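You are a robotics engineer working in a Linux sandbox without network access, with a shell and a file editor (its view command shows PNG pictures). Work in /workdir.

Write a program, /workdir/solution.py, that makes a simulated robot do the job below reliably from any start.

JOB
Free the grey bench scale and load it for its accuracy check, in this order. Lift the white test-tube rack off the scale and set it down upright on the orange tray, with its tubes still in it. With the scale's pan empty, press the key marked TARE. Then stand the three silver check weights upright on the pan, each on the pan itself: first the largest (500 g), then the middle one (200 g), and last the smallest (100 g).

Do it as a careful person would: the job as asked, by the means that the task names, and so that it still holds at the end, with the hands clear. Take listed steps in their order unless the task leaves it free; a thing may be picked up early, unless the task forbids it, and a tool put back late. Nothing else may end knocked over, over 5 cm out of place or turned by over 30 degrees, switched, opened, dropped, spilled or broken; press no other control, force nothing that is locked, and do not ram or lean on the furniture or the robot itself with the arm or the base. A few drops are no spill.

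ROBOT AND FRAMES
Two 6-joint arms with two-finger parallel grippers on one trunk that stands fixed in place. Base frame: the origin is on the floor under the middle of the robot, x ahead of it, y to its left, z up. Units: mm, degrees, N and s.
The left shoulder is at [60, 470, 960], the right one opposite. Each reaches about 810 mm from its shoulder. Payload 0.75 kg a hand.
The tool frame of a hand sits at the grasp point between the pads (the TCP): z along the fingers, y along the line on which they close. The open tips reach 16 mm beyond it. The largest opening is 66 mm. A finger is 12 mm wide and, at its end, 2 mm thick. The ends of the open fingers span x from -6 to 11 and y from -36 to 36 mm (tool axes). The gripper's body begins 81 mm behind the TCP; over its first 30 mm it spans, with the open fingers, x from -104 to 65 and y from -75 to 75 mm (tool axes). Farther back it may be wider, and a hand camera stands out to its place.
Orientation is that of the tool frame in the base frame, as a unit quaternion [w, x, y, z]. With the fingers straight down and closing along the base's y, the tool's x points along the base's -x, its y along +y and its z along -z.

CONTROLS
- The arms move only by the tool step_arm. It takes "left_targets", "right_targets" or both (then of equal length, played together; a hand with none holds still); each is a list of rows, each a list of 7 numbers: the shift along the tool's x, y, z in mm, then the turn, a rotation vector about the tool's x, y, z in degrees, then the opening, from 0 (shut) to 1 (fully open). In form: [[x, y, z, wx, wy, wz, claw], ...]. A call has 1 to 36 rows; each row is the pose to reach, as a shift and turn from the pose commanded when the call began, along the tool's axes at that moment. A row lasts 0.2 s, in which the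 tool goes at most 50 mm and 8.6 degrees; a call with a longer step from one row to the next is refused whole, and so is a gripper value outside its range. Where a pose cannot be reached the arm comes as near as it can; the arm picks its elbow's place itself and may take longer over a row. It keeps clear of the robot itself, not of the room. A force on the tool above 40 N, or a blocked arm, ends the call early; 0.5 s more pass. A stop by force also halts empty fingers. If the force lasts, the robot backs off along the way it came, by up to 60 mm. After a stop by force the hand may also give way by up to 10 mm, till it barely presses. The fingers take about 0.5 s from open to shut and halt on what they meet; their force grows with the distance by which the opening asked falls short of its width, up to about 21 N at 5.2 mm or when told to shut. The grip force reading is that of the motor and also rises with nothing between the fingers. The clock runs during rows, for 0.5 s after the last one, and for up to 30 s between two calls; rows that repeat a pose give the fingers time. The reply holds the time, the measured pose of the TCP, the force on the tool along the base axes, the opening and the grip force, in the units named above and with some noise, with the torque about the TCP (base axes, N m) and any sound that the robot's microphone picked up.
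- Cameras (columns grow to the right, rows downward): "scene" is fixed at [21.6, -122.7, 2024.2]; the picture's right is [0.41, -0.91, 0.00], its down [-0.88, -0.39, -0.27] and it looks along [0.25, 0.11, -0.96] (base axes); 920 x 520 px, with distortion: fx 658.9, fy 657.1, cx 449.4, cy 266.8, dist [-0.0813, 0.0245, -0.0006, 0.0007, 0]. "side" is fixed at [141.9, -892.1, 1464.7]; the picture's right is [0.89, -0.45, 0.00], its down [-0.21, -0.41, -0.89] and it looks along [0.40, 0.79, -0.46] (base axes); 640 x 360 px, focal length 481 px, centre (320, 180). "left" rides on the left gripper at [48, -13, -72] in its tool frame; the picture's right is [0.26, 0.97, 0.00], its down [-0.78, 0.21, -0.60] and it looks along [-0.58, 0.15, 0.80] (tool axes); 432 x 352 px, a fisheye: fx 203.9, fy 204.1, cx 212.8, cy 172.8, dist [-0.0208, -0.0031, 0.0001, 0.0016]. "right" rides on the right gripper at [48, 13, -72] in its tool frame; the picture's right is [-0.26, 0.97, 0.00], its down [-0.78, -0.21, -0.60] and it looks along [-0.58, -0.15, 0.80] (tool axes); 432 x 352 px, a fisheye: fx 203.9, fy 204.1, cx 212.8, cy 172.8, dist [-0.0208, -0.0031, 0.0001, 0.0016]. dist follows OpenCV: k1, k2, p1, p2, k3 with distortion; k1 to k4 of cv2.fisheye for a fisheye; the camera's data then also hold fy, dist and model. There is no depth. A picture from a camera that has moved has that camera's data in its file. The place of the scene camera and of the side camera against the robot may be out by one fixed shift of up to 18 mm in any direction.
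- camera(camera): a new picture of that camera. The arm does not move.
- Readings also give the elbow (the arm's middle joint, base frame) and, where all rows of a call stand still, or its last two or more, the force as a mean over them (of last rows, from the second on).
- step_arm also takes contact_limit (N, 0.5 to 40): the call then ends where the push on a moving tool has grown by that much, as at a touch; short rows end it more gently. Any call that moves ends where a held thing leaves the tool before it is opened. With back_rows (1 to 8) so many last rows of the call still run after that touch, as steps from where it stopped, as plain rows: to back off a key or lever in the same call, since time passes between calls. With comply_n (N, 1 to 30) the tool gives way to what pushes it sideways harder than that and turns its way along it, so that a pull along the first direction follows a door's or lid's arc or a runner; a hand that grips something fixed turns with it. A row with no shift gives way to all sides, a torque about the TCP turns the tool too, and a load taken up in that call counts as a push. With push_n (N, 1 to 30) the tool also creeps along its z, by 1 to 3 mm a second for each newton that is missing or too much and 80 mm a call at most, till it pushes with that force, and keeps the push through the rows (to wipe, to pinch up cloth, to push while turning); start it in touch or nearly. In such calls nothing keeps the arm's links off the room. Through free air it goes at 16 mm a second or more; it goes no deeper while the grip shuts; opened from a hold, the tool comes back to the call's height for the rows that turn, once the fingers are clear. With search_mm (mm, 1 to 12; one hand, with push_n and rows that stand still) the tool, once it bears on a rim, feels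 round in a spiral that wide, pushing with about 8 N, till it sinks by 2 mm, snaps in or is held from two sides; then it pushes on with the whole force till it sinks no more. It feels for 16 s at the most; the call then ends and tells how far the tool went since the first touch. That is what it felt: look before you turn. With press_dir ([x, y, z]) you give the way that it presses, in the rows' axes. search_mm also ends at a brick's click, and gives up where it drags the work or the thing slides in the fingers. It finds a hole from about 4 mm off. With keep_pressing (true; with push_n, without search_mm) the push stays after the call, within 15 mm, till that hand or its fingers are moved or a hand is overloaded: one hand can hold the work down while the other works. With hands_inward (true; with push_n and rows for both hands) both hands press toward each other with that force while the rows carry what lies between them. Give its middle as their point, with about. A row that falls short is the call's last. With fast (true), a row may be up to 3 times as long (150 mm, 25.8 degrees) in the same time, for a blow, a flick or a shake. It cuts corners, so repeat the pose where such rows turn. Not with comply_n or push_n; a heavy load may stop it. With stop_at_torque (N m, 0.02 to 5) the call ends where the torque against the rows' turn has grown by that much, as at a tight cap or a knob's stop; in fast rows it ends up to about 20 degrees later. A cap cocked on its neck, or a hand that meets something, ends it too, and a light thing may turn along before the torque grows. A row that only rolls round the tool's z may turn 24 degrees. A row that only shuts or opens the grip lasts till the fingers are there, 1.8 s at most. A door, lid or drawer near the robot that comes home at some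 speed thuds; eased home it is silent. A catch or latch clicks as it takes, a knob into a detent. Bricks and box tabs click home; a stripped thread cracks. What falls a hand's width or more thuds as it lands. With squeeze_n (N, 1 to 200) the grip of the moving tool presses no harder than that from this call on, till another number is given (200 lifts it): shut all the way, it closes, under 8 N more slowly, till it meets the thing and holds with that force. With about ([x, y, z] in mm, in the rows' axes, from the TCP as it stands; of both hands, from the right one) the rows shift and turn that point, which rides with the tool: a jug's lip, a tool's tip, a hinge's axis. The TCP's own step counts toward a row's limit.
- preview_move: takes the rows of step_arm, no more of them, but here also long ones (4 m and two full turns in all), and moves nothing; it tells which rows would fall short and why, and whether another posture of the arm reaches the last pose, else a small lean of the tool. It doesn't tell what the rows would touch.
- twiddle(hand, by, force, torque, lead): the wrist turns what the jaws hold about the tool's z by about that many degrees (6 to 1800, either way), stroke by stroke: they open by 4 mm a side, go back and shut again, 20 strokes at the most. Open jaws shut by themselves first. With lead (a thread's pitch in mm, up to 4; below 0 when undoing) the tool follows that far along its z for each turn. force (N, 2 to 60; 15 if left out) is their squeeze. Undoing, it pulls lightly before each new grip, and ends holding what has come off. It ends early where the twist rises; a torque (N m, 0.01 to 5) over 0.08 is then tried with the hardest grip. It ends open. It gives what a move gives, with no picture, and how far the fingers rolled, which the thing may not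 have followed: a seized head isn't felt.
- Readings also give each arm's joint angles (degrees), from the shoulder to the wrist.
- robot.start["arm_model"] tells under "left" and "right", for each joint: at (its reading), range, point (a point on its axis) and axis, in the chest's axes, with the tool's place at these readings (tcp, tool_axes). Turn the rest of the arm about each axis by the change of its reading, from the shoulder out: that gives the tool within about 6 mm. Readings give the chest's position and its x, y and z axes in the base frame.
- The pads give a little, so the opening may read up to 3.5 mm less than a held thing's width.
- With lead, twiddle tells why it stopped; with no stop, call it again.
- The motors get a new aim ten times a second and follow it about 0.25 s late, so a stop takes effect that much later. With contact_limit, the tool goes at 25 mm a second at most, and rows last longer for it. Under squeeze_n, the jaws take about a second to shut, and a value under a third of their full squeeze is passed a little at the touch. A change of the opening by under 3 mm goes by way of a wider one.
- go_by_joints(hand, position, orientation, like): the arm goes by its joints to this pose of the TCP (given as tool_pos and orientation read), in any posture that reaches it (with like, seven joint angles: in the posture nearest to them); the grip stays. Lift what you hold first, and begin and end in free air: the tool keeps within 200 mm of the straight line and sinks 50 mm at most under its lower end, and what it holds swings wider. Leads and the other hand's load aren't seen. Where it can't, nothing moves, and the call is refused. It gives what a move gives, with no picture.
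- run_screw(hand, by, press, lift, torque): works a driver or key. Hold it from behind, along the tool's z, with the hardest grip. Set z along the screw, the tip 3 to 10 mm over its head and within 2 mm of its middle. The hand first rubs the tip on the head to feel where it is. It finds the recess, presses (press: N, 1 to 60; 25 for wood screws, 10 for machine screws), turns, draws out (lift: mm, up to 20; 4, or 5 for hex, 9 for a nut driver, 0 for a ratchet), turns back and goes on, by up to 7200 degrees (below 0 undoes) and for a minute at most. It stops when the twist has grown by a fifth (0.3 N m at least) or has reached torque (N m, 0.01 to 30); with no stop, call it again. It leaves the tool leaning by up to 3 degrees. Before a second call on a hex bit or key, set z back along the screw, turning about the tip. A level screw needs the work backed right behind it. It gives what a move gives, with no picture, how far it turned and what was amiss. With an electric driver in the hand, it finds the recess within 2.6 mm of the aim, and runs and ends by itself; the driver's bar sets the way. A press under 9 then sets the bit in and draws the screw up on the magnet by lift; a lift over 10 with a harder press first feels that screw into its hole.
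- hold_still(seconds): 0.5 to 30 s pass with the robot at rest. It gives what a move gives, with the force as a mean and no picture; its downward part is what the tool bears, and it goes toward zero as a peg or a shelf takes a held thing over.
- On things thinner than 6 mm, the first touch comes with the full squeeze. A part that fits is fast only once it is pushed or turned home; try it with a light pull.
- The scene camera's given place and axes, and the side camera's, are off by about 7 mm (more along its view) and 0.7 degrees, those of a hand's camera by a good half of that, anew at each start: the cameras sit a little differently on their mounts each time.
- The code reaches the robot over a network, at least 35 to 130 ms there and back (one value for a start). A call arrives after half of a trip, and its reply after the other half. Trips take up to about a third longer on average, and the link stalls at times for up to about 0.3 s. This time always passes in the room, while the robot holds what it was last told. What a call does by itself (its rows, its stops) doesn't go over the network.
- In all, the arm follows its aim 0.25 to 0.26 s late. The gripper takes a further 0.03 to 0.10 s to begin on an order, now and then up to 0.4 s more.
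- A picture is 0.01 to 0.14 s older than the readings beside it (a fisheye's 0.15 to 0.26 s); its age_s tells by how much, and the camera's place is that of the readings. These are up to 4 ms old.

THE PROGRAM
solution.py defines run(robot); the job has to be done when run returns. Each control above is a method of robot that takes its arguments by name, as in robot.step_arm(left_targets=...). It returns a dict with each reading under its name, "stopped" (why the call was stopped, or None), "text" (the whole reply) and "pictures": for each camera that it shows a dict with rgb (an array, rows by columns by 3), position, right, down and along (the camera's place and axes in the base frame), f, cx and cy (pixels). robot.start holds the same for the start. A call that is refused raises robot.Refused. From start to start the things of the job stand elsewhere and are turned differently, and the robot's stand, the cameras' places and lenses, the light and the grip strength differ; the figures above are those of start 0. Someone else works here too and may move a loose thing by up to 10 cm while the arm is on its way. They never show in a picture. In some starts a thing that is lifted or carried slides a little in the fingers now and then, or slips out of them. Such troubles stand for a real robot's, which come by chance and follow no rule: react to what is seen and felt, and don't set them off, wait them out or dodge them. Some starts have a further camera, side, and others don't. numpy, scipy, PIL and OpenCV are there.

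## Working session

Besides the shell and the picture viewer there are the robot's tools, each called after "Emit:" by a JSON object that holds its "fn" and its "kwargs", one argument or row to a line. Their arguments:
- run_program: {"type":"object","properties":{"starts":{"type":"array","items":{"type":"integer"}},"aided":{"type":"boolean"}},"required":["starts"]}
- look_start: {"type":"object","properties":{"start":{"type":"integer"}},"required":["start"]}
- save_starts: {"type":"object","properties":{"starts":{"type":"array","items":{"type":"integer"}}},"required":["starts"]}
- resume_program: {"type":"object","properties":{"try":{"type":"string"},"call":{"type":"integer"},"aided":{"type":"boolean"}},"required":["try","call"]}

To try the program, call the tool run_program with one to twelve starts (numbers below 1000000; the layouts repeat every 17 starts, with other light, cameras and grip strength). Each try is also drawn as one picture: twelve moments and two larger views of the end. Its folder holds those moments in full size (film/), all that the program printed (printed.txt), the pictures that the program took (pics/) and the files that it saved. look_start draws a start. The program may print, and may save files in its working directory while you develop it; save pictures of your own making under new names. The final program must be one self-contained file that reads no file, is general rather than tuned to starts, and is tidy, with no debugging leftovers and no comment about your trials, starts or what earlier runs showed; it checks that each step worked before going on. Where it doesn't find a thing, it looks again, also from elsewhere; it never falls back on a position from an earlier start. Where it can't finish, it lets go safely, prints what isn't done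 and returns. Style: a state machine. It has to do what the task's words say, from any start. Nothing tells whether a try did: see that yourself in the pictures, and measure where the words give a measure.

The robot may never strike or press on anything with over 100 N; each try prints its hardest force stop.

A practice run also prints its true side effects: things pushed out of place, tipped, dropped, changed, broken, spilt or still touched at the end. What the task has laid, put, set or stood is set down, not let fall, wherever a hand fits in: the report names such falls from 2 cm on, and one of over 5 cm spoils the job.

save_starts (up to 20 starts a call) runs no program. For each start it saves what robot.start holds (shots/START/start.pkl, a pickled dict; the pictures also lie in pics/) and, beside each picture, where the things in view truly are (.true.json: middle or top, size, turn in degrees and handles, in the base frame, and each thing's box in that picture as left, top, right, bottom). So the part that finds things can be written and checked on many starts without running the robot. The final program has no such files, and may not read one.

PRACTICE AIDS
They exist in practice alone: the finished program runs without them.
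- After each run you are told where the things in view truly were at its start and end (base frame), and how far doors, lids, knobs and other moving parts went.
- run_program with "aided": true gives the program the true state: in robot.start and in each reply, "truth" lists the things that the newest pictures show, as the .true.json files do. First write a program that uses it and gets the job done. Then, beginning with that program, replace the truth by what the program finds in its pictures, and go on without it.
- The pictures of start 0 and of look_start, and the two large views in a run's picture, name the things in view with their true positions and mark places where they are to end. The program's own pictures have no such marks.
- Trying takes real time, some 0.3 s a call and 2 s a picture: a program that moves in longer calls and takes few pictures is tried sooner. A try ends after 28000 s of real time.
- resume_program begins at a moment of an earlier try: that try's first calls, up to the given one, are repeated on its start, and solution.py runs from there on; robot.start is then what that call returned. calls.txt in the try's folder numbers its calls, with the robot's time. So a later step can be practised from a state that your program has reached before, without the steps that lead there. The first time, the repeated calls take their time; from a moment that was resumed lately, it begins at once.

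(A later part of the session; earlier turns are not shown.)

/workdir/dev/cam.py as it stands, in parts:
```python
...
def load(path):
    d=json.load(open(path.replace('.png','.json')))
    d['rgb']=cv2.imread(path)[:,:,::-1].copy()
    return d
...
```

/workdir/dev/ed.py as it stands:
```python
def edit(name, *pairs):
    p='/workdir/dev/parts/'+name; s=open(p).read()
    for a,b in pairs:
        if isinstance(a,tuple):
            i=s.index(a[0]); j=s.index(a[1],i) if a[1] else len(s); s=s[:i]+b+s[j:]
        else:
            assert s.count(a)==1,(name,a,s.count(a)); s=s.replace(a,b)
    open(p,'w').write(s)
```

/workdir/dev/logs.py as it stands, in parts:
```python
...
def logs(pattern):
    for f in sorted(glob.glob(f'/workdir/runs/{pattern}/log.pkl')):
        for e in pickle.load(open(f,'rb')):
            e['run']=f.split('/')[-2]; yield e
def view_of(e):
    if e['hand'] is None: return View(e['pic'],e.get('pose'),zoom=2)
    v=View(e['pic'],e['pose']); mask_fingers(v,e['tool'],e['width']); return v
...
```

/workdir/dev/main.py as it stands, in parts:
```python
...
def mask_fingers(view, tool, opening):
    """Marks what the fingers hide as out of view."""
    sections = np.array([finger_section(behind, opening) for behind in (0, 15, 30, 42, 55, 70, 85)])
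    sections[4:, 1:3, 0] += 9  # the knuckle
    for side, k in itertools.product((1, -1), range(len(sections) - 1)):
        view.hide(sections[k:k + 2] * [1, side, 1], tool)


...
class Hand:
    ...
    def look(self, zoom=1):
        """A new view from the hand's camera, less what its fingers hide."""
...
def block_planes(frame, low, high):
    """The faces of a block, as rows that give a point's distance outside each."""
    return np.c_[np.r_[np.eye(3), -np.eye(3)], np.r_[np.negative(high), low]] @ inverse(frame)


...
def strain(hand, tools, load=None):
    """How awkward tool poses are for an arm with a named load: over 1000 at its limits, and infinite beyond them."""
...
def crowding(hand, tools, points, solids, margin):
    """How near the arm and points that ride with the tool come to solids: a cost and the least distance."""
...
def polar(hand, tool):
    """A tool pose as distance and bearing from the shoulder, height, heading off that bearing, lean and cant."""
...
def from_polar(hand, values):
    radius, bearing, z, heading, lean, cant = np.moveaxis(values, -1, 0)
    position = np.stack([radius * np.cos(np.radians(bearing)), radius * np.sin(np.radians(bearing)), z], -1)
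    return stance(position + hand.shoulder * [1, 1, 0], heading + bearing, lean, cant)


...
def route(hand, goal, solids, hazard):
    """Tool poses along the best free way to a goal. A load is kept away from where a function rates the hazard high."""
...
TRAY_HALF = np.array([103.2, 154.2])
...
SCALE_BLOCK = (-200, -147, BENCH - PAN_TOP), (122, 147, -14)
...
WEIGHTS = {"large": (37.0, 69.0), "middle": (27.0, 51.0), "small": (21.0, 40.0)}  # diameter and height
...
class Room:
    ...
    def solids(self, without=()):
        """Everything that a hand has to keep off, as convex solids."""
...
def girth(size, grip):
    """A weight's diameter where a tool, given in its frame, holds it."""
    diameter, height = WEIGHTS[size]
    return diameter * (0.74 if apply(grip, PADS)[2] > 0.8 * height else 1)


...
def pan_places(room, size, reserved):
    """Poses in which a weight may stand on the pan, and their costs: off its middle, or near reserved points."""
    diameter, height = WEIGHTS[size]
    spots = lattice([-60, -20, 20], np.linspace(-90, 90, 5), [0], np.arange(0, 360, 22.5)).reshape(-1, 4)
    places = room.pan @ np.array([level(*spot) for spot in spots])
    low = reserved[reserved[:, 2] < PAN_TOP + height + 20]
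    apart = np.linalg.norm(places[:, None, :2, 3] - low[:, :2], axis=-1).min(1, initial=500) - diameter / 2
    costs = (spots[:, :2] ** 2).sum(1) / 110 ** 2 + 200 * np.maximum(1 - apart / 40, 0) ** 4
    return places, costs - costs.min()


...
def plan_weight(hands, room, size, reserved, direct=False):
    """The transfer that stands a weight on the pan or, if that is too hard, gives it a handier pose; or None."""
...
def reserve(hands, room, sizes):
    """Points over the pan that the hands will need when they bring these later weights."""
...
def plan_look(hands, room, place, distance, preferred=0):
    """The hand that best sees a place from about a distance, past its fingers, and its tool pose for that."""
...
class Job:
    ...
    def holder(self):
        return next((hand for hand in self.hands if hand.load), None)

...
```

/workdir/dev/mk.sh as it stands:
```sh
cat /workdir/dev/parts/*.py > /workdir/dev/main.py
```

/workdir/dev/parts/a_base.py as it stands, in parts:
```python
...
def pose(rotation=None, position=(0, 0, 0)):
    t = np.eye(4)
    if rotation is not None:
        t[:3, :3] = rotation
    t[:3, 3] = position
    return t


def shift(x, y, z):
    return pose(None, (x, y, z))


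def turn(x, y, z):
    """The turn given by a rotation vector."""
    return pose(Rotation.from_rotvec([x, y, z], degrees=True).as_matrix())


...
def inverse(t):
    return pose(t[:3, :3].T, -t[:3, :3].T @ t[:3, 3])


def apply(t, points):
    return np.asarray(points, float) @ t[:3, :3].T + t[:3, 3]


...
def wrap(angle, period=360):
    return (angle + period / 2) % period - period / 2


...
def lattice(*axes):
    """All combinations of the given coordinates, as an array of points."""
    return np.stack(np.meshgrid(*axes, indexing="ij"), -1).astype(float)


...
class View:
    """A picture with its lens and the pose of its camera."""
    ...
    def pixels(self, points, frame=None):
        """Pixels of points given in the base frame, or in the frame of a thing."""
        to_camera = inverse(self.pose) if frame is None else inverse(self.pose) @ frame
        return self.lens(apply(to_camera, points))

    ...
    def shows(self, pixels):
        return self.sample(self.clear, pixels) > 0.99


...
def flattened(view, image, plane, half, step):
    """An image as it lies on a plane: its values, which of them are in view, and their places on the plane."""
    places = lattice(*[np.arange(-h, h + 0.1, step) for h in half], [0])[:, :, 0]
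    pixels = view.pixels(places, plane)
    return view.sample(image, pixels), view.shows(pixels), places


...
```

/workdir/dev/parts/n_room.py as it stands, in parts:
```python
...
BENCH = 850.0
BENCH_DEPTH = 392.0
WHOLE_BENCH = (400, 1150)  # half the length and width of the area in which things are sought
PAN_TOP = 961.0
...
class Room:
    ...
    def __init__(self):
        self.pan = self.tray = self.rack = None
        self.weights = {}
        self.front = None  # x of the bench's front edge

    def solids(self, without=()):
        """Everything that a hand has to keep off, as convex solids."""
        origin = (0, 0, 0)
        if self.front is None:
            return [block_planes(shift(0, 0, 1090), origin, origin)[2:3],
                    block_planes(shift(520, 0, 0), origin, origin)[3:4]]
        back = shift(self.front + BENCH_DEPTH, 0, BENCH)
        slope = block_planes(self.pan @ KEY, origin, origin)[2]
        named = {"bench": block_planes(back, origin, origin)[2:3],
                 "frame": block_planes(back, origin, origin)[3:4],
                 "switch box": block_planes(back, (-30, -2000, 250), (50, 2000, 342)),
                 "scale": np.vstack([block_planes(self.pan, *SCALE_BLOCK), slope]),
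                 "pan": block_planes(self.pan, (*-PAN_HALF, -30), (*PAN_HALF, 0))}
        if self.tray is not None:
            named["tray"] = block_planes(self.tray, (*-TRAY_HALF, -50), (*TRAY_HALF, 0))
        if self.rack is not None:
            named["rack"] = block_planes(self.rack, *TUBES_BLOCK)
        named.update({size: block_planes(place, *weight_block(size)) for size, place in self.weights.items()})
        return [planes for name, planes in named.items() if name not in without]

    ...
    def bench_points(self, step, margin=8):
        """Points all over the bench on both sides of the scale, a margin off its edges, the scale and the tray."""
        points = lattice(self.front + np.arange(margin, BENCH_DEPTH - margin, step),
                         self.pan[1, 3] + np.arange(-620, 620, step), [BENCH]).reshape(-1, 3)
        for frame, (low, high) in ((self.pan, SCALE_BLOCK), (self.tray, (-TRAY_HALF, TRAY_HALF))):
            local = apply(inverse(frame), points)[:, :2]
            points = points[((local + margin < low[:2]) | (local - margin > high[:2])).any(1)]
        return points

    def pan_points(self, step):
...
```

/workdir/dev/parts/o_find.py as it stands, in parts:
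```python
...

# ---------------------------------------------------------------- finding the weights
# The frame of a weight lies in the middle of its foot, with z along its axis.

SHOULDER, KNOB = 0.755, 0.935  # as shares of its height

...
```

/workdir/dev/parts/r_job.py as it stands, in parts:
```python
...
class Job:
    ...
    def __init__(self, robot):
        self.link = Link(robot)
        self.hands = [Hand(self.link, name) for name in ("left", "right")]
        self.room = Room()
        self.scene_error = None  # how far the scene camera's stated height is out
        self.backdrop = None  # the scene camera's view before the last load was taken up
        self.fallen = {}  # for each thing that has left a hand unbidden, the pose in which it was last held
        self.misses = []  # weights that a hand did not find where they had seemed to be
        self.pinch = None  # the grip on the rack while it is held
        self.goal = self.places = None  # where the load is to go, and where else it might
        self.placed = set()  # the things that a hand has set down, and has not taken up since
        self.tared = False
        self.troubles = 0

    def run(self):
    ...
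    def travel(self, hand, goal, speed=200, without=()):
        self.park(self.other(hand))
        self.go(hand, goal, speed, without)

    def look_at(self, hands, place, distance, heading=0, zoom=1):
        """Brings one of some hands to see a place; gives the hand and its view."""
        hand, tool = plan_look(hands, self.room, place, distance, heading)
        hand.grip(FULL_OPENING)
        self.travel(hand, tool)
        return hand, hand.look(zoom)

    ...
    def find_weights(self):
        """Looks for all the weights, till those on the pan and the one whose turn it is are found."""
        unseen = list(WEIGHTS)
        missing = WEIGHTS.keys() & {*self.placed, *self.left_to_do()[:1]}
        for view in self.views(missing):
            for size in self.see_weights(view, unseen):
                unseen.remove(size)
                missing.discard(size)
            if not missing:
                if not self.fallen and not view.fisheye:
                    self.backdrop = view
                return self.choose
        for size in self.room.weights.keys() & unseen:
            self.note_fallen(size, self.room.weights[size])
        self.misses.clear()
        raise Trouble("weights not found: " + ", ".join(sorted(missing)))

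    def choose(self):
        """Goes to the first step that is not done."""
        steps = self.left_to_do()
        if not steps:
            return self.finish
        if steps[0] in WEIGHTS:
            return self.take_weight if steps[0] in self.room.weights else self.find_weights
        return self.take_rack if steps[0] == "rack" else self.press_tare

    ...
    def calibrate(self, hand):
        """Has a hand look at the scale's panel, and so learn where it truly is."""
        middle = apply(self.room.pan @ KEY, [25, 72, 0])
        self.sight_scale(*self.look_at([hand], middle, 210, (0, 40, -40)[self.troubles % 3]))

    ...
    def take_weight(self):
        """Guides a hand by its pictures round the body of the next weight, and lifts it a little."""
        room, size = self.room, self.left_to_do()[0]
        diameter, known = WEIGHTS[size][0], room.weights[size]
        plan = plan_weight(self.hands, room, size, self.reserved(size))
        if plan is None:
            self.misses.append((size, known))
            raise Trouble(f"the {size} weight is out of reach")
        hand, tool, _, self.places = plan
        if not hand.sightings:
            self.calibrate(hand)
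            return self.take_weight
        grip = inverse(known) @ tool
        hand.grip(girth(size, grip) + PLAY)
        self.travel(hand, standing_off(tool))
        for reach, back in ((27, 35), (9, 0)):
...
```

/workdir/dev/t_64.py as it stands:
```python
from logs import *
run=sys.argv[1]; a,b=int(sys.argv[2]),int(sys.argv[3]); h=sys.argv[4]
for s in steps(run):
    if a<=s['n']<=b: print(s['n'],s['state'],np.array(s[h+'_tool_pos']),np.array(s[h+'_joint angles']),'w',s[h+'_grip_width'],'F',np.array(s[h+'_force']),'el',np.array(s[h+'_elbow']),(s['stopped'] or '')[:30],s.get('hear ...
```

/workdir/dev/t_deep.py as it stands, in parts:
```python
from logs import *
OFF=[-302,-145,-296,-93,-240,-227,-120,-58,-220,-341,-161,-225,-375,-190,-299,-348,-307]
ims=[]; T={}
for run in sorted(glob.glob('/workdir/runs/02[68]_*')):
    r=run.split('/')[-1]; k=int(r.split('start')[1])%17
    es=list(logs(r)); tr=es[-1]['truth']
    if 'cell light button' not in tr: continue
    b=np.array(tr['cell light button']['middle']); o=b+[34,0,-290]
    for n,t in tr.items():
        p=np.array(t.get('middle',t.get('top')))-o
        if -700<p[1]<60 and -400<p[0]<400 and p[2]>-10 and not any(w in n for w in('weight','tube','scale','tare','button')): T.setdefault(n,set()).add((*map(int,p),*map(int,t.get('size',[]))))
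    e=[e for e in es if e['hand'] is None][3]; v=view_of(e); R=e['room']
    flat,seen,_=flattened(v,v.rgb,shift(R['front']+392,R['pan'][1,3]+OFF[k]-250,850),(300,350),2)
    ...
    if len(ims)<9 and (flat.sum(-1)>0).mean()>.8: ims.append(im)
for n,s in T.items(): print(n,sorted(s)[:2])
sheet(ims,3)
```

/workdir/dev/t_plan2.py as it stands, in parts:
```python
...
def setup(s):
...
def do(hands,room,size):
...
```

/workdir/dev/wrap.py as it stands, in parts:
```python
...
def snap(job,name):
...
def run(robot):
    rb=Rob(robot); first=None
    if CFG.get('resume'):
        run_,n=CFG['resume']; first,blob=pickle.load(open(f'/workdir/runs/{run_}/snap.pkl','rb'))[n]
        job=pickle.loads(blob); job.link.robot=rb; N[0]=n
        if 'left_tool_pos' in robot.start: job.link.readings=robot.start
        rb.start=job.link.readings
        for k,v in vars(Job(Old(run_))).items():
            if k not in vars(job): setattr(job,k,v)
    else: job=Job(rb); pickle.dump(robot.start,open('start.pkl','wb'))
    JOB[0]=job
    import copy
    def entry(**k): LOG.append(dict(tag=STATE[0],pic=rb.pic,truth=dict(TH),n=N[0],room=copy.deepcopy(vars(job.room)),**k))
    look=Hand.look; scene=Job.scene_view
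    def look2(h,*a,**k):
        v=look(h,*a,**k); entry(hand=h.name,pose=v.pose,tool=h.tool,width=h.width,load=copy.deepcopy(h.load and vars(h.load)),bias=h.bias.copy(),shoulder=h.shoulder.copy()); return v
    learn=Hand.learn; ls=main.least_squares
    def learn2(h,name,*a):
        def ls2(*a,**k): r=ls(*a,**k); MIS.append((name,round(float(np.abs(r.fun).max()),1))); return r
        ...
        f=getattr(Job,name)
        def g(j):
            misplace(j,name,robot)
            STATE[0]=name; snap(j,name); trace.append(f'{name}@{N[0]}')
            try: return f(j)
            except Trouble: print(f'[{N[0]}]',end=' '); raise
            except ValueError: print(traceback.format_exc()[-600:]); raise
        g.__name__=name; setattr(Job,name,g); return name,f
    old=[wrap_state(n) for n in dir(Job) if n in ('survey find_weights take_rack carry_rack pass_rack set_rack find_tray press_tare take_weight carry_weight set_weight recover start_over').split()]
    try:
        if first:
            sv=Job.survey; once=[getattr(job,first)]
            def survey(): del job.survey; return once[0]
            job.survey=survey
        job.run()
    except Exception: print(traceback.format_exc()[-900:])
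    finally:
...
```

```bash
cd /workdir/dev; python - <<'EOF'
from logs import *
tr=list(logs('028_start120'))[-1]['truth']
print({k:v for k,v in tr['cell light button'].items() if k!='box'})
EOF
sed -i "s/b=np.array(tr\['cell light button'\]\['middle'\])/B=tr['cell light button']; b=np.array(B.get('middle',B.get('top',B.get('place'))))/; s/p=np.array(t.get('middle',t.get('top')))-o/p=np.array(t.get('middle',t.get('top',[9e3]*3)))-o/" t_deep.py; timeout 500 python t_deep.py
```

```text
{'name': 'cell light button', 'centre': [608.0, -310.0, 1140.0], 'handles': [[606.0, -310.0, 1140.0]], 'moves': 'slides', 'axis': [1.0, 0.0, 0.0], 'now': -0.0, 'shut_open': [0.0, 2.0]}Traceback (most recent call last):
  File "/workdir/dev/t_deep.py", line 8, in <module>
    B=tr['cell light button']; b=np.array(B.get('middle',B.get('top',B.get('place')))); o=b+[34,0,-290]
                                                                                          ~^~~~~~~~~~~~
TypeError: unsupported operand type(s) for +: 'NoneType' and 'int'
```

```bash
cd /workdir/dev; sed -i "s/B.get('place')/B.get('centre')/; s/t.get('top',\[9e3\]\*3)/t.get('top',t.get('centre',[9e3]*3))/" t_deep.py; timeout 500 python t_deep.py
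```

```text
stirring rod [(-337, -490, 3, 250, 7, 7)]
lab beaker [(-122, -460, 47, 75, 71, 95)]
vortex mixer key [(67, -375, 26)]
vortex cup [(138, -375, 105)]
vortex mixer [(138, -375, 45, 116, 140, 90)]
flask of water [(-112, -580, 72, 84, 84, 145)]
buffer dispenser [(317, -235, 125, 96, 147, 250)]
measuring cylinder [(-112, -685, 125, 66, 57, 250)]
block heater [(128, -550, 67, 160, 200, 135)]
```

View /workdir/dev/a.png

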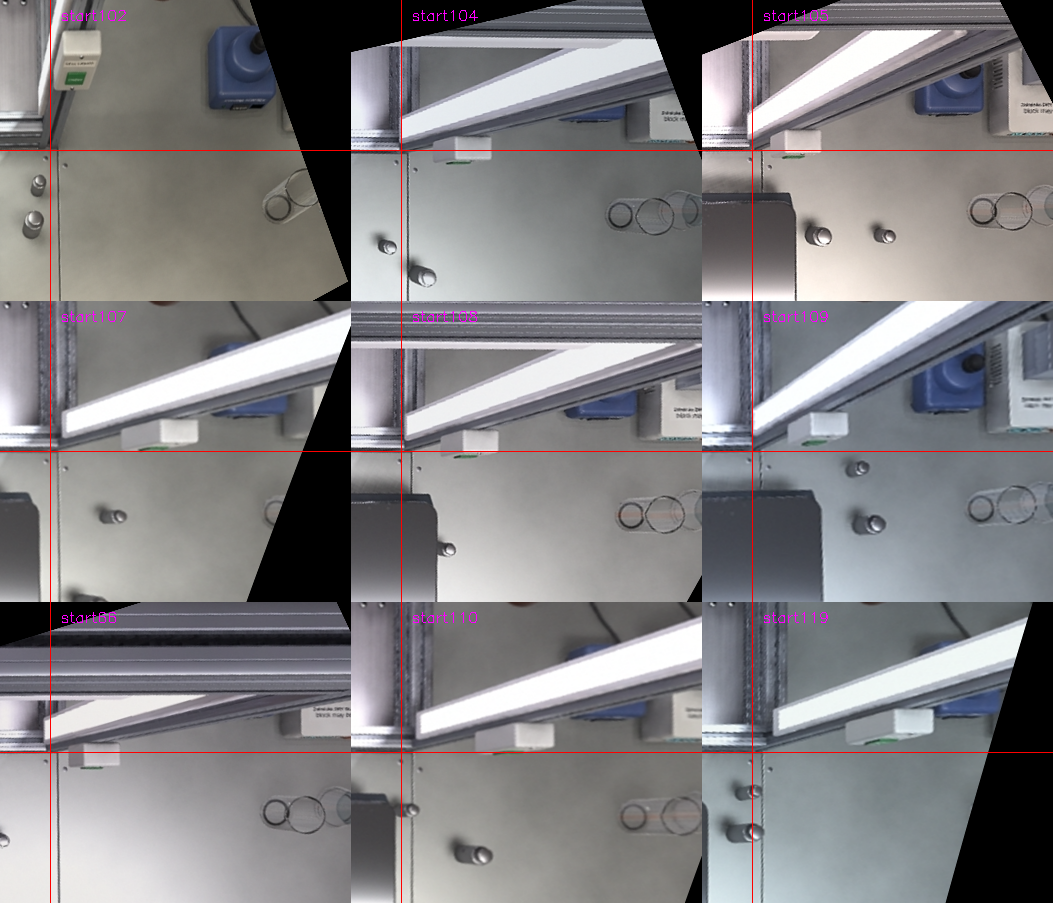

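```bash
cd /workdir/dev; python - <<'EOF'
from ed import edit
edit('n_room.py',
("BENCH_DEPTH = 392.0\n","""BENCH_DEPTH = 392.0  # up to the frame behind it
RECESS = (150.0, -300.0, -28.0)  # the free bench beside the frame's last post: its depth, and its sides from the post
"""),
("""        self.front = None  # x of the bench's front edge
""","""        self.front = None  # x of the bench's front edge
        self.post = None  # y of the frame's last post; till it is known, the frame is taken to have no end
"""),
("""        if self.tray is not None:
            named["tray"]""","""        if self.post is not None:
            depth, right, left = np.add(RECESS, [0, self.post, self.post])
            named |= {"frame": block_planes(back, (0, left, 0), origin)[3:5],
                      "switch box": block_planes(back, (-30, left, 250), (50, 2000, 342)),
                      "rear": block_planes(back, (depth, 0, 0), origin)[3:4],
                      "side": block_planes(back, origin, (0, right, 0))[[1, 3]]}
        if self.tray is not None:
            named["tray"]"""),
("""        points = lattice(self.front + np.arange(margin, BENCH_DEPTH - margin, step),
                         self.pan[1, 3] + np.arange(-620, 620, step), [BENCH]).reshape(-1, 3)
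""","""        points = lattice(self.front + np.arange(margin, BENCH_DEPTH - margin, step),
                         self.pan[1, 3] + np.arange(-620, 620, step), [BENCH]).reshape(-1, 3)
        if self.post is not None:
            depth, right, left = RECESS
            recess = lattice(np.arange(0, depth, step) - margin, np.arange(right + margin, left - margin, step), [0])
            points = np.r_[points, recess.reshape(-1, 3) + [self.front + BENCH_DEPTH, self.post, BENCH]]
"""))
edit('o_find.py',
("""

# ---------------------------------------------------------------- finding the weights
""","""

def locate_post(view, guess):
    \"\"\"The y of the frame's last post, known by its green button, which lies to either side of a guess; or None.\"\"\"
    red, green, blue = np.moveaxis(view.rgb, -1, 0)
    greenness = (green - np.maximum(red, blue)) / (green + 15)
    flat, seen, places = flattened(view, greenness, shift(*guess) @ turn(0, 90, 0), (30, 300), 2)
    tint = ndimage.uniform_filter(flat * seen, 9)
    return guess[1] + places[tint > 0.7 * tint.max(), 1].mean() if tint.max() > 0.13 else None


# ---------------------------------------------------------------- finding the weights
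"""))
edit('r_job.py',
("""        self.tared = False
        self.troubles = 0
""","""        self.tared = self.post_sought = False
        self.troubles = 0
"""),
("""                return self.choose
        for size in self.room.weights.keys() & unseen:""","""                return self.choose
            if not self.post_sought:
                return self.find_post
        for size in self.room.weights.keys() & unseen:"""),
("""    def choose(self):
""","""    def find_post(self):
        \"\"\"Has a hand look where the frame behind the bench ends, for a weight may stand in the recess beside it.\"\"\"
        room, self.post_sought = self.room, True
        button = np.array([room.front + BENCH_DEPTH - 34, room.pan[1, 3] - 200, BENCH + 290])
        hand, _ = plan_look(self.hands, room, button - [0, 0, 110], 260)
        if not hand.sightings:
            self.calibrate(hand)
        room.post = locate_post(self.look_at([hand], button - [0, 0, 110], 260)[1], button)
        return self.find_weights

    def choose(self):
"""),
("""        if plan is None:
            self.misses.append((size, known))
""","""        if plan is None and not self.post_sought:
            return self.find_post
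        if plan is None:
            self.misses.append((size, known))
"""))
EOF
sed -i "s/survey find_weights take_rack/survey find_weights find_post take_rack/" wrap.py; python - <<'EOF'
s=open('/workdir/dev/wrap.py').read()
s=s.replace("""            if k not in vars(job): setattr(job,k,v)
""","""            if k not in vars(job): setattr(job,k,v)
        vars(job.room).setdefault('post',None)
""")
open('/workdir/dev/wrap.py','w').write(s)
EOF
cd ..; sh dev/mk.sh; cd dev; cat > t_post2.py <<'EOF'
from logs import *
OFF=[-302,-145,-296,-93,-240,-227,-120,-58,-220,-341,-161,-225,-375,-190,-299,-348,-307]
done=set()
for run in sorted(glob.glob('/workdir/runs/02[68]_*')):
    r=run.split('/')[-1]; k=int(r.split('start')[1])%17
    if k in done: continue
    done.add(k)
    S=pickle.load(open(run+'/snap.pkl','rb')); n=[n for n in S if S[n][0]=='take_weight'][0]
    job=pickle.loads(S[n][1]); room=job.room; room.post=None
    button=np.array([room.front+BENCH_DEPTH-34,room.pan[1,3]-200,BENCH+290])
    hand,tool=plan_look(job.hands,room,button-[0,0,110],260)
    e=next(e for e in logs(r) if e['hand']==hand.name); v=View(e['pic'],tool@hand.mount); mask_fingers(v,tool,66)
    true=button+[0,200+OFF[k],0]; px=v.pixels(true+np.array([[0,0,0],[0,15,15],[0,-15,15],[0,15,-15],[0,-15,-15]]))
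    errs=[locate_post(view_of(e),button) for e in logs(r) if e['hand']]
    print(k,hand.name,bool(hand.sightings),polar(hand,tool),px[0],v.shows(px).mean(),np.array([x-true[1] for x in errs if x is not None]).round())
EOF
timeout 550 python t_post2.py
```

```text
16 right True [ 401.2   19.1 1113.    10.9  -10.     0. ] [ 97.1 319.4] 0.0 [-0. 15. 11. 11. 10.]
0 right True [ 441.3   15.8 1081.7   -0.8    5.     0. ] [120.2 327.3] 0.0 []
1 right True [ 421.1   21.6 1091.9  -21.6    5.     0. ] [257.9 317.3] 1.0 [-4. -2. -2. -2. -2. -2.  5.  3.]
2 right True [ 400.2   14.9 1084.8  -14.9    5.     0. ] [141.1 328.3] 0.4 [-5.]
3 right True [ 389.3    0.2 1093.1   -0.2    5.     0. ] [315.9 305.4] 1.0 [-2.  2.  2.  2.  2.  2.  2.  3.]
4 right True [ 443.     0.5 1069.4   -0.5    5.     0. ] [164.4 345.6] 0.6 [ 7.  3. -1. -3.]
5 right True [ 347.7   12.6 1090.5  -12.6    5.     0. ] [194.3 322.2] 1.0 [12.  8.]
6 right True [ 437.4   15.  1078.8   -0.     5.     0. ] [302.1 328.4] 1.0 [ 2. -1. -1. -2. -1. -1. -1.  0.  1.]
7 right True [ 430.     4.4 1090.1   10.6    5.     0. ] [329.4 303.9] 0.6 [-3.  2.  2.  2.  1. -1. -2.  7.]
15 right False [ 403.2   45.1 1156.3   -0.1    5.     0. ] [141.4 291.2] 0.6 [ 1.  2. -3. -2.]
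13 right False [ 385.7   49.  1163.    -4.     5.     0. ] [214.4 301. ] 1.0 [-2. -7.]
8 right True [ 438.4   17.6 1081.5   -2.6    5.     0. ] [196.6 334.3] 1.0 [6. 7. 7. 7. 7. 5.]
9 right True [ 426.6   17.9 1111.8   -2.9    5.     0. ] [ 99.2 307.9] 0.0 [-6.]
10 left True [ 445.5  -22.1 1073.8    7.1    5.     0. ] [246.6 343.4] 0.6 [4. 6. 6. 7. 7. 6. 7.]
11 right True [ 439.6   17.1 1092.8   -2.1    5.     0. ] [203.  324.6] 1.0 [-2. 11.  7.  3. -2.  0. -0.]
12 right True [ 348.1   13.2 1117.5    1.8  -10.     0. ] [ 65.6 306. ] 0.0 []
14 right True [ 454.8   12.4 1092.3    2.6    5.     0. ] [133.3 314.4] 0.0 [-1.]
```

```bash
cd /workdir/dev; python - <<'EOF'
from ed import edit
edit('r_job.py',
("""        hand, _ = plan_look(self.hands, room, button - [0, 0, 110], 260)
        if not hand.sightings:
            self.calibrate(hand)
        room.post = locate_post(self.look_at([hand], button - [0, 0, 110], 260)[1], button)
""","""        hand = min(self.hands, key=lambda hand: abs(hand.shoulder[1] - button[1]))
        if not hand.sightings:
            self.calibrate(hand)
        bearing = polar(hand, shift(*button))[1]
        self.travel(hand, from_polar(hand, np.array([360, bearing, button[2] + 70, 0, 65, 0])))
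        room.post = locate_post(hand.look(), button)
"""))
s=open('t_post2.py').read()
s=s.replace("hand,tool=plan_look(job.hands,room,button-[0,0,110],260)","hand=min(job.hands,key=lambda hand: abs(hand.shoulder[1]-button[1])); tool=from_polar(hand,np.array([360,polar(hand,shift(*button))[1],button[2]+70,0,65,0]))")
s=s.replace("errs=[locate_post(view_of(e),button) for e in logs(r) if e['hand']]","errs=[]; way=route(hand,tool,room.solids(),room.hazard)")
s=s.replace("np.array([x-true[1] for x in errs if x is not None]).round())","strain(hand,way).max().round(1),crowding(hand,tool[None],hand.points(),room.solids(),50)[1].round(),np.linalg.norm(true-v.pose[:3,3]).round())")
open('t_post2.py','w').write(s)
EOF
cd ..; sh dev/mk.sh; cd dev; timeout 550 python t_post2.py
```

```text
16 right True [ 360.    17.7 1210.     0.    65.     0. ] [142.7 112.1] 1.0 0.0 [178.] 287.0
0 right True [ 360.    11.4 1210.     0.    65.     0. ] [158.9 111.5] 1.0 0.0 [216.] 342.0
1 right True [ 360.    10.8 1210.     0.    65.     0. ] [251.1  84. ] 1.0 0.0 [182.] 308.0
2 right True [ 360.     6.6 1210.     0.    65.     0. ] [152.7 109.9] 1.0 0.0 [184.] 300.0
3 right True [ 360.    -4.5 1210.     0.    65.     0. ] [289.9  74.6] 1.0 0.0 [180.] 294.0
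4 right True [ 360.    -5.1 1210.     0.    65.     0. ] [193.4 107.1] 1.0 0.0 [216.] 351.0
5 right True [ 360.     4.5 1210.     0.    65.     0. ] [189.3  91.2] 1.0 0.0 [125.] 240.0
6 right True [ 360.   12. 1210.    0.   65.    0.] [265.9  90.6] 1.0 0.0 [216.] 365.0
7 right True [ 360.     2.5 1210.     0.    65.     0. ] [298.7  79. ] 1.0 0.0 [216.] 360.0
15 right False [ 360.    39.1 1210.     0.    65.     0. ] [163.1 116. ] 1.0 0.0 [239.] 397.0
13 right False [ 360.    39.8 1210.     0.    65.     0. ] [226.6 101.9] 1.0 0.0 [240.] 451.0
8 right True [ 360.    12.9 1210.     0.    65.     0. ] [206.7 100.8] 1.0 0.0 [216.] 335.0
9 right True [ 360.     8.9 1210.     0.    65.     0. ] [144.8 120.6] 1.0 0.0 [216.] 400.0
10 left True [ 360.  -16. 1210.    0.   65.    0.] [227.9 104.4] 1.0 0.0 [216.] 337.0
11 right True [ 360.    13.4 1210.     0.    65.     0. ] [205.5  97.1] 1.0 0.0 [216.] 335.0
12 right True [ 360.     9.7 1210.     0.    65.     0. ] [ 80.9 126.9] 1.0 0.0 [132.] 279.0
14 right True [ 360.    10.3 1210.     0.    65.     0. ] [164.6 111.5] 1.0 0.0 [216.] 353.0
```

```bash
cd /workdir; echo '{"resume":["028_start120",172]}' > dev/cfg.json; sed -n 168,176p runs/028_start120/calls.txt
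```

```text
168 378.1 s camera
169 381.8 s step_arm
170 382.8 s step_arm
171 382.9 s camera
172 385.8 s step_arm
173 392.7 s step_arm
174 394.5 s step_arm
175 394.5 s camera
176 399.5 s camera
```

Emit:
{"fn": "resume_program", "kwargs": {
  "try": "028_start120",
  "call": 172,
  "aided": true
}}

```text
start 120: the program ran to its end; ended at 578 s after 95 calls; force stops 0; side effects: none; picture: runs/029_start120/film.png
truly, at the start (base frame, mm): test-tube rack middle [460.0, -165.0, 997.0], turned 180.0 degrees; orange tray middle [458.0, 274.0, 859.0], turned -172.0 degrees; tare key middle [250.0, -234.0, 902.0], slid to -0.0 (shut 0.0, open 2.0); large check weight middle [361.0, -480.0, 884.0], turned 101.0 degrees; scale pan top [430.0, -165.0, 961.0], turned -90.0 degrees; middle check weight middle [622.0, -425.0, 875.0], turned 16.0 degrees; small check weight middle [316.0, 68.0, 870.0], turned 95.0 degrees; tube cap middle [450.0, -274.0, 1079.0], turned -135.0 degrees; tube cap middle [408.0, -195.0, 1079.0], turned -133.0 degrees; waste tube middle [450.0, -274.0, 1024.0], turned -135.0 degrees; tube cap middle [450.0, -155.0, 1079.0], turned 152.0 degrees; tube cap middle [491.0, -215.0, 1079.0], turned 134.0 degrees; empty tube middle [450.0, -155.0, 1024.0], turned 152.0 degrees; balance tube middle [491.0, -215.0, 1024.0], turned 134.0 degrees; tube cap middle [512.0, -155.0, 1079.0], turned 130.0 degrees; empty tube middle [512.0, -155.0, 1024.0], turned 130.0 degrees
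truly, at the end (base frame, mm): test-tube rack middle [457.0, 269.0, 889.0], turned -172.0 degrees; orange tray middle [458.0, 274.0, 859.0], turned -172.0 degrees; tare key middle [250.0, -234.0, 902.0], slid to -0.0 (shut 0.0, open 2.0); large check weight middle [451.0, -73.0, 996.0], turned -169.0 degrees; scale pan top [430.0, -165.0, 961.0], turned -90.0 degrees; middle check weight middle [371.0, -73.0, 987.0], turned 58.0 degrees; small check weight middle [453.0, -162.0, 982.0], turned 118.0 degrees; stirring rod middle [305.0, -800.0, 853.0], turned -84.0 degrees
truly, parts that move: tare key slides from 0 (shut) to 2 (open) mm: -0 at the start, -0 to 1.5 on the way, -0 at the end; scale power key slides from 0 (shut) to 2 (open) mm: -0 at the start, -0 to -0 on the way, -0 at the end; cell light button slides from 0 (shut) to 2 (open) mm: -0 at the start, -0 to -0 on the way, -0 at the end; top drawer slides from 0 (shut) to 475 (open) mm: 0 at the start, 0 to 0 on the way, 0 at the end; second drawer slides from 0 (shut) to 475 (open) mm: 0 at the start, 0 to 0 on the way, 0 at the end; third drawer slides from 0 (shut) to 475 (open) mm: 0 at the start, 0 to 0 on the way, 0 at the end; vortex cup slides from 0 (shut) to 3 (open) mm: -0 at the start, -0 to -0 on the way, -0 at the end; vortex mixer key slides from 0 (shut) to 2 (open) mm: -0 at the start, -0 to -0 on the way, -0 at the end
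The scale is tared and loaded.
calls 267
```

```bash
cd /workdir; echo '{}' > dev/cfg.json; cd dev; head -1 ../runs/028_start114/trace.txt | cut -c1-300; python t_64.py 028_start114 68 82 left | cut -c1-200; head -1 ../runs/028_start113/trace.txt | cut -c200-900;  python - <<'EOF'
from logs import *
for e in logs('028_start113'):
    if 165<=e['n']<=245 and e['hand'] is None and e['tag']=='find_weights':
        print(e['n'],{k[:1]:(np.array(v['middle']).round(),v.get('tilt','')) for k,v in e['truth'].items() if 'weight' in k})
EOF
```

```text
survey@0 find_weights@3 take_rack@4 take_rack@8 take_rack@11 carry_rack@36 carry_rack@41 pass_rack@42 carry_rack@76 recover@78 carry_rack@78 set_rack@86 survey@104 find_weights@107 press_tare@108 survey@123 find_weights@126 take_weight@127 carry_weight@139 set_weight@146 survey@161 find_weights@165 
68 pass_rack [ 325.8   30.6 1052.4] [ 64.6  26.6   0.   55.3 -15.   90.3  58.5] w 42.5 F [  5.1 -11.9   0.8] el [ 139.   302.9 1204.4]  
69 pass_rack [ 325.8   30.8 1052.4] [ 64.6  26.6   0.   55.4 -15.   90.3  58.5] w 42.5 F [  4.4 -11.8   0.1] el [ 139.   302.9 1204.4]  
70 pass_rack [ 325.8   31.6 1052.9] [ 64.6  26.5   0.   55.5 -15.   90.3  58.5] w 42.5 F [ 4.2 -8.1  0. ] el [ 139.   302.9 1204.4]  
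71 pass_rack [ 325.7   31.7 1053.1] [ 64.6  26.5   0.   55.5 -15.   90.3  58.5] w 42.5 F [ 3.1 -5.9 -0.1] el [ 139.   302.9 1204.4]  
72 pass_rack [ 324.2   30.3 1048.6] [ 65.1  26.4   0.   56.5 -15.8  89.5  59.1] w 42.5 F [ 11.8 -23.4   7.3] el [ 140.2  300.7 1202.2]  
73 pass_rack [ 323.9   29.7 1048.6] [ 65.2  26.4   0.   56.6 -16.   89.3  59.1] w 42.5 F [ 4.  -9.  -3.6] el [ 138.7  298.6 1203.2]  
74 pass_rack [ 324.6   27.9 1051.6] [ 65.2  26.1   0.   56.5 -16.   88.7  59.4] w 42.5 F [ -0.5   1.9 -11.7] el [ 139.   300.4 1202.8]  
76 pass_rack [ 322.9   29.  1053.7] [ 65.2  26.1   0.   56.1 -15.6  89.4  59.1] w 42.5 F [  1.3  -0.2 -10.7] el [ 139.   300.4 1202.8]  
78 carry_rack [ 350.9    8.2 1050.4] [ 63.3  35.6   0.   40.5 -15.2  95.1  55.1] w 42.5 F [ -8.2  18.5 -11.2] el [ 158.7  271.6 1168.3] stopped in row 6 (left hand):  
80 carry_rack [ 365.9   37.7 1057.4] [ 60.1  31.    0.   46.9 -14.6  93.6  52.3] w 42.5 F [ 17.5 -31.    9.8] el [ 163.3  291.5 1185.6]  
81 carry_rack [ 380.6   98.7 1071.4] [ 54.7  18.9   0.   64.  -13.5  86.2  49.1] w 42.5 F [ 12.4 -17.9   3.6] el [ 147.6  345.7 1225.6]  
82 carry_rack [ 391.7  157.9 1073.2] [ 48.8   9.8   0.   76.8 -12.8  80.6  45.1] w 42.5 F [ 14.6 -17.5   5.8] el [ 129.5  388.2 1240. ]  
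take_weight@123 carry_weight@135 set_weight@144 survey@159 find_weights@163 take_weight@164 carry_weight@180 recover@181 survey@183 find_weights@186 take_weight@187 carry_weight@202 set_weight@213 survey@229 find_weights@233 take_weight@234 recover@242 survey@243 find_weights@247 take_weight@248 carry_weight@263 set_weight@265 survey@283 find_weights@287 take_weight@288 carry_weight@302 set_weight@312 survey@327 find_weights@331Traceback (most recent call last):
  File "<stdin>", line 4, in <module>
KeyError: 'middle'
```

```bash
cd /workdir/dev; python - <<'EOF'
from logs import *
for e in logs('028_start113'):
    if 160<=e['n']<=335 and e['hand'] is None and e['tag']=='find_weights':
        print(e['n'],{k[:1]:(np.array(v.get('middle',v.get('centre',v.get('top')))).round()) for k,v in e['truth'].items() if 'weight' in k},{k[:1]:v[:3,3].round() for k,v in e['room']['weights'].items()})
S=pickle.load(open('../runs/028_start113/snap.pkl','rb'))
for n in (202,213):
    job=pickle.loads(S[n][1]); print(n,S[n][0],job.room.pan[:3,3],job.goal[:3,3],polar(job.holder,job.goal),job.holder.name,len(job.places[0]))
EOF
```

```text
164 {'l': array([461., -45., 996.]), 'm': array([ 634., -437.,  875.]), 's': array([335., 112., 870.])} {'l': array([449., -47., 961.]), 'm': array([ 626., -436.,  850.]), 's': array([322., 108., 850.])}
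187 {'l': array([461., -45., 996.]), 'm': array([ 633., -441.,  875.]), 's': array([335., 112., 870.])} {'l': array([450., -46., 961.]), 's': array([322., 108., 850.])}
234 {'l': array([461., -45., 996.]), 'm': array([421., -47., 987.]), 's': array([335., 112., 870.])} {'l': array([450., -47., 961.]), 's': array([322., 108., 850.]), 'm': array([409., -47., 961.])}
248 {'l': array([461., -45., 996.]), 'm': array([421., -47., 987.]), 's': array([367.,  53., 870.])} {'l': array([452., -49., 961.]), 's': array([321., 110., 852.]), 'm': array([411., -48., 961.])}
288 {'l': array([461., -45., 996.]), 'm': array([421., -47., 987.]), 's': array([352., 145., 870.])} {'l': array([450., -46., 961.]), 's': array([336., 143., 850.]), 'm': array([411., -48., 961.])}
332 {'l': array([461., -45., 996.]), 'm': array([421., -47., 987.]), 's': array([ 502., -134.,  982.])} {'l': array([451., -46., 961.]), 's': array([ 490., -137.,  961.]), 'm': array([411., -48., 961.])}
202 carry_weight [ 469.9 -136.9  961. ] [405.9 -47.1 993.5] [552.6  50.9 993.5 -50.5  44.1  -0.2] right 240
213 set_weight [ 469.9 -136.9  961. ] [405.3 -47.2 992.5] [552.2  50.9 992.5 -50.4  43.9  -0. ] right 240
```

```bash
cd /workdir/dev; cat t_plan2.py | head -40; timeout 280 python t_plan2.py > /tmp/p_before.txt 2>&1; python - <<'EOF'
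from ed import edit
edit('p_moves.py',
('''and their costs: off its middle, or near reserved points."""''','''and their costs: off its middle, near others or reserved points."""'''),
("""    costs = (spots[:, :2] ** 2).sum(1) / 110 ** 2 + 200""","""    for other in room.weights.keys() - {size}:
        distance = np.linalg.norm((places - room.weights[other])[:, :2, 3], axis=1)
        apart = np.minimum(apart, distance - (diameter + WEIGHTS[other][0]) / 2)
    costs = (spots[:, :2] ** 2).sum(1) / 110 ** 2 + 200"""))
EOF
cd ..; sh dev/mk.sh; cd dev; timeout 280 python t_plan2.py > /tmp/p_after.txt 2>&1; wc -l /tmp/p_before.txt; diff /tmp/p_before.txt /tmp/p_after.txt | cut -c1-220 | head -40; awk 'length>120' main.py
```

```text
from t_plan import *
import main
from multiprocessing import Pool
def span(h,t): return np.linalg.norm(t[:3,3]-200*t[:3,2]-h.shoulder)
def setup(s):
    rb=R(); rb.start=pickle.load(open(f'/workdir/shots/{s}/start.pkl','rb')); room=room_of(truth(s))
    hands=[Hand(Link(rb),n) for n in ('left','right')]; room.rack=room.beds()[0]; return hands,room
def do(hands,room,size):
    out=[]; C=[]; pt=main.plan_transfer
    def p2(*a): r=pt(*a); C.append(round(r[0],1)); return r
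    for k in range(3):
        res=reserve(hands,room,list(WEIGHTS)[list(WEIGHTS).index(size)+1:])
        main.plan_transfer=p2; C.clear(); plan=plan_weight(hands,room,size,res); main.plan_transfer=pt
        if plan is None: out.append('NONE'); break
        h,t,p,_=plan; room.weights[size]=at_rest(p@inverse(t)@room.weights[size])
        out.append(f"{h.name[0]} {[float(c) for c in C]} L{polar(h,t)[4]:.0f} s{span(h,t):.0f}/{span(h,p):.0f} ->{(room.weights[size]-room.pan)[:2,3]}")
        if room.on_pan(size): break
    return size[0]+': '+' THEN '.join(out)
def one(s):
    hands,room=setup(s); t0=time.time()
    return f"{s} "+' | '.join(do(hands,room,size) for size in WEIGHTS)+f' {time.time()-t0:.0f}s'
if __name__=='__main__':
    with Pool(2) as p:
        for r in p.map(one,range(17)): print(r)
17 /tmp/p_before.txt
1,4c1,4
< 0 l: r [0.0] L12 s451/479 ->[-20. -90.] | m: r [1.8] L36 s441/515 ->[20. 90.] | s: r [2.9] L24 s552/504 ->[-20.  45.] 5s
< 1 l: r [2.2] L36 s227/480 ->[20. 90.] | m: r [24.0, 33.8] L52 s417/389 ->[-60.  90.] | s: r [3.4] L36 s546/424 ->[20. -0.] 8s
< 2 l: r [0.0] L12 s331/450 ->[ 20. -90.] | m: r [0.5] L12 s375/388 ->[-60. -90.] | s: r [1.4] L24 s523/464 ->[20. 45.] 6s
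< 3 l: r [0.4] L12 s423/426 ->[ 20. -90.] | m: r [0.2] L12 s433/460 ->[20. 45.] | s: r [2.7] L24 s492/342 ->[-60.  -0.] 6s
---
> 0 l: r [0.0] L12 s451/479 ->[-20. -90.] | m: r [1.3] L36 s441/515 ->[20. 90.] | s: r [2.9] L24 s552/504 ->[-20.  45.] 5s
> 1 l: r [2.2] L36 s227/480 ->[20. 90.] | m: r [23.7, 33.6] L52 s417/389 ->[-60.  90.] | s: r [3.4] L36 s546/424 ->[20. -0.] 8s
> 2 l: r [0.0] L12 s331/450 ->[ 20. -90.] | m: r [0.2] L12 s375/388 ->[-60. -90.] | s: r [1.4] L24 s523/464 ->[20. 45.] 6s
> 3 l: r [0.4] L12 s423/426 ->[ 20. -90.] | m: r [0.2] L12 s433/460 ->[20. 45.] | s: r [2.6] L24 s492/342 ->[-60.  -0.] 5s
7c7
< 6 l: r [3.2] L44 s374/501 ->[20. 90.] | m: r [1.2] L24 s417/521 ->[-60.  90.] | s: r [4.3] L36 s560/472 ->[20.  0.] 6s
---
> 6 l: r [3.2] L44 s374/501 ->[20. 90.] | m: r [1.0] L24 s417/521 ->[-60.  90.] | s: r [4.3] L36 s560/472 ->[20.  0.] 6s
9,12c9,12
< 8 l: r [1.5] L36 s329/502 ->[20. 45.] | m: r [0.6] L12 s515/507 ->[-20. -45.] | s: l [4.7] L36 s292/549 ->[-60.  90.] 4s
< 9 l: r [1.7] L36 s428/489 ->[-60.  90.] | m: r [1.0] L24 s458/502 ->[ 20. -90.] | s: r [4.3] L44 s550/436 ->[-20.  -0.] 4s
< 10 l: l [0.7] L12 s338/467 ->[ 20. -90.] | m: l [28.4, 37.2] L52 s536/349 ->[20. 90.] | s: l [1.5] L24 s432/387 ->[-20.  -0.] 6s
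< 11 l: r [2.2] L36 s235/506 ->[-20.  90.] | m: r [15.8, 20.9] L36 s463/526 ->[-60.  90.] | s: r [3.7] L36 s556/476 ->[20. -0.] 7s
---
> 8 l: r [1.5] L36 s329/502 ->[20. 45.] | m: r [0.4] L12 s515/507 ->[-20. -45.] | s: l [4.4] L36 s292/549 ->[-60.  90.] 3s
> 9 l: r [1.7] L36 s428/489 ->[-60.  90.] | m: r [1.0] L24 s458/502 ->[ 20. -90.] | s: r [4.3] L44 s550/436 ->[-20.  -0.] 5s
> 10 l: l [0.7] L12 s338/467 ->[ 20. -90.] | m: l [28.4, 37.2] L52 s536/349 ->[20. 90.] | s: l [1.5] L24 s432/387 ->[-20.  -0.] 5s
> 11 l: r [2.2] L36 s235/506 ->[-20.  90.] | m: r [1.8] L36 s463/449 ->[-60.  45.] | s: r [3.9] L36 s556/479 ->[20. -0.] 4s
14,17c14,17
< 13 l: r [25.4, 5.2] L12 s480/466 ->[-157. -260.] THEN l [1.6] L36 s513/500 ->[ 20. -45.] | m: r [5.4] L52 s519/544 ->[-60. -90.] | s: l [1.0] L12 s260/510 ->[-20.  45.] 7s
< 14 l: r [0.4] L24 s277/508 ->[20.  0.] | m: r [0.5] L12 s375/494 ->[-60.  -0.] | s: l [5.8] L44 s353/537 ->[-60.  90.] 5s
< 15 l: r [32.6, 5.0] L12 s509/465 ->[-137. -260.] THEN l [1.9] L36 s513/498 ->[ 20. -90.] | m: r [5.7] L52 s524/536 ->[-60. -90.] | s: l [0.7] L12 s275/504 ->[-20.  -0.] 9s
< 16 l: r [1.4] L36 s325/490 ->[20. 45.] | m: r [1.1] L24 s465/451 ->[-20. -45.] | s: l [2.5] L24 s336/538 ->[-60.  90.] 5s
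---
> 13 l: r [25.4, 5.2] L12 s480/466 ->[-157. -260.] THEN l [1.6] L36 s513/500 ->[ 20. -45.] | m: r [5.1] L52 s519/544 ->[-60. -90.] | s: l [0.8] L12 s260/510 ->[-20.  45.] 7s
> 14 l: r [0.4] L24 s277/508 ->[20.  0.] | m: r [0.2] L12 s375/494 ->[-60.  -0.] | s: l [5.2] L44 s353/537 ->[-60.  90.] 5s
> 15 l: r [32.6, 5.0] L12 s509/465 ->[-137. -260.] THEN l [1.9] L36 s513/498 ->[ 20. -90.] | m: r [5.2] L52 s524/536 ->[-60. -90.] | s: l [0.7] L12 s275/504 ->[-20.  -0.] 9s
> 16 l: r [1.4] L36 s325/490 ->[20. 45.] | m: r [0.9] L24 s465/451 ->[-20. -45.] | s: l [2.2] L24 s336/538 ->[-60.  90.] 5s
```

```bash
cd /workdir/dev; cat > t_mover.py <<'EOF'
from t_plan2 import *
import copy
OFF=[-302,-145,-296,-93,-240,-227,-120,-58,-220,-341,-161,-225,-375,-190,-299,-348,-307]
def free(room,size,p,post):
    r=WEIGHTS[size][0]/2+2
    back=room.front+392
    if p[0]<room.front+r: return False
    if p[0]>back-r and p[1]>post-22-r: return False
    for frame,(low,high) in ((room.pan,SCALE_BLOCK),(room.tray,(-TRAY_HALF,TRAY_HALF))):
        l=apply(inverse(frame),p)[:2]
        if ((l+r>low[:2])&(l-r<high[:2])).all(): return False
    return all(np.linalg.norm((p-w[:3,3])[:2])>r+WEIGHTS[o][0]/2 for o,w in room.weights.items() if o!=size)
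def one(s):
    hands,room=setup(s); rng=np.random.default_rng(s); post=room.pan[1,3]+OFF[s]; out=[]; n=0
    for size in WEIGHTS:
        res=reserve(hands,room,list(WEIGHTS)[list(WEIGHTS).index(size)+1:]); k=0
        for a in np.arange(0,360,18):
            d=rng.uniform(55,100); r2=copy.deepcopy(room); p=r2.weights[size][:3,3]+d*turn(0,0,a)[:3,0]
            if not free(room,size,p,post): continue
            r2.weights[size]=shift(*p); n+=1
            if p[0]>room.front+384: r2.post=post
            plan=plan_weight(hands,r2,size,res)
            if plan is None and r2.post is None: r2.post=post; plan=plan_weight(hands,r2,size,res)
            if plan is None: out.append(f"{size[0]}{(p-room.pan[:3,3])[:2].round()} back{p[0]-room.front-392:.0f} post{p[1]-post:.0f}")
            elif girth(size,inverse(r2.weights[size])@plan[1])<WEIGHTS[size][0]: out.append('knob')
        do(hands,room,size)
    print(s,n,out,flush=True)
if __name__=='__main__':
    with Pool(2) as p: p.map(one,range(17),1)
EOF
OMP_NUM_THREADS=1 OPENBLAS_NUM_THREADS=1 timeout 1500 python t_mover.py > /tmp/mover.txt 2>&1; cat /tmp/mover.txt
```

```text
0 45 []
2 44 []
1 51 ['knob']
4 40 ['knob', 'knob', 'm[ 226. -279.] back16 post-39']
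3 42 []
5 51 []
6 29 []
7 49 []
8 43 ['knob']
10 24 ['m[ 183. -109.] back-27 post52', 'm[ 162. -115.] back-48 post46', 'm[ 263. -205.] back53 post-44']
9 43 []
12 35 []
11 41 []
14 43 []
13 52 []
15 33 []
16 48 []
```

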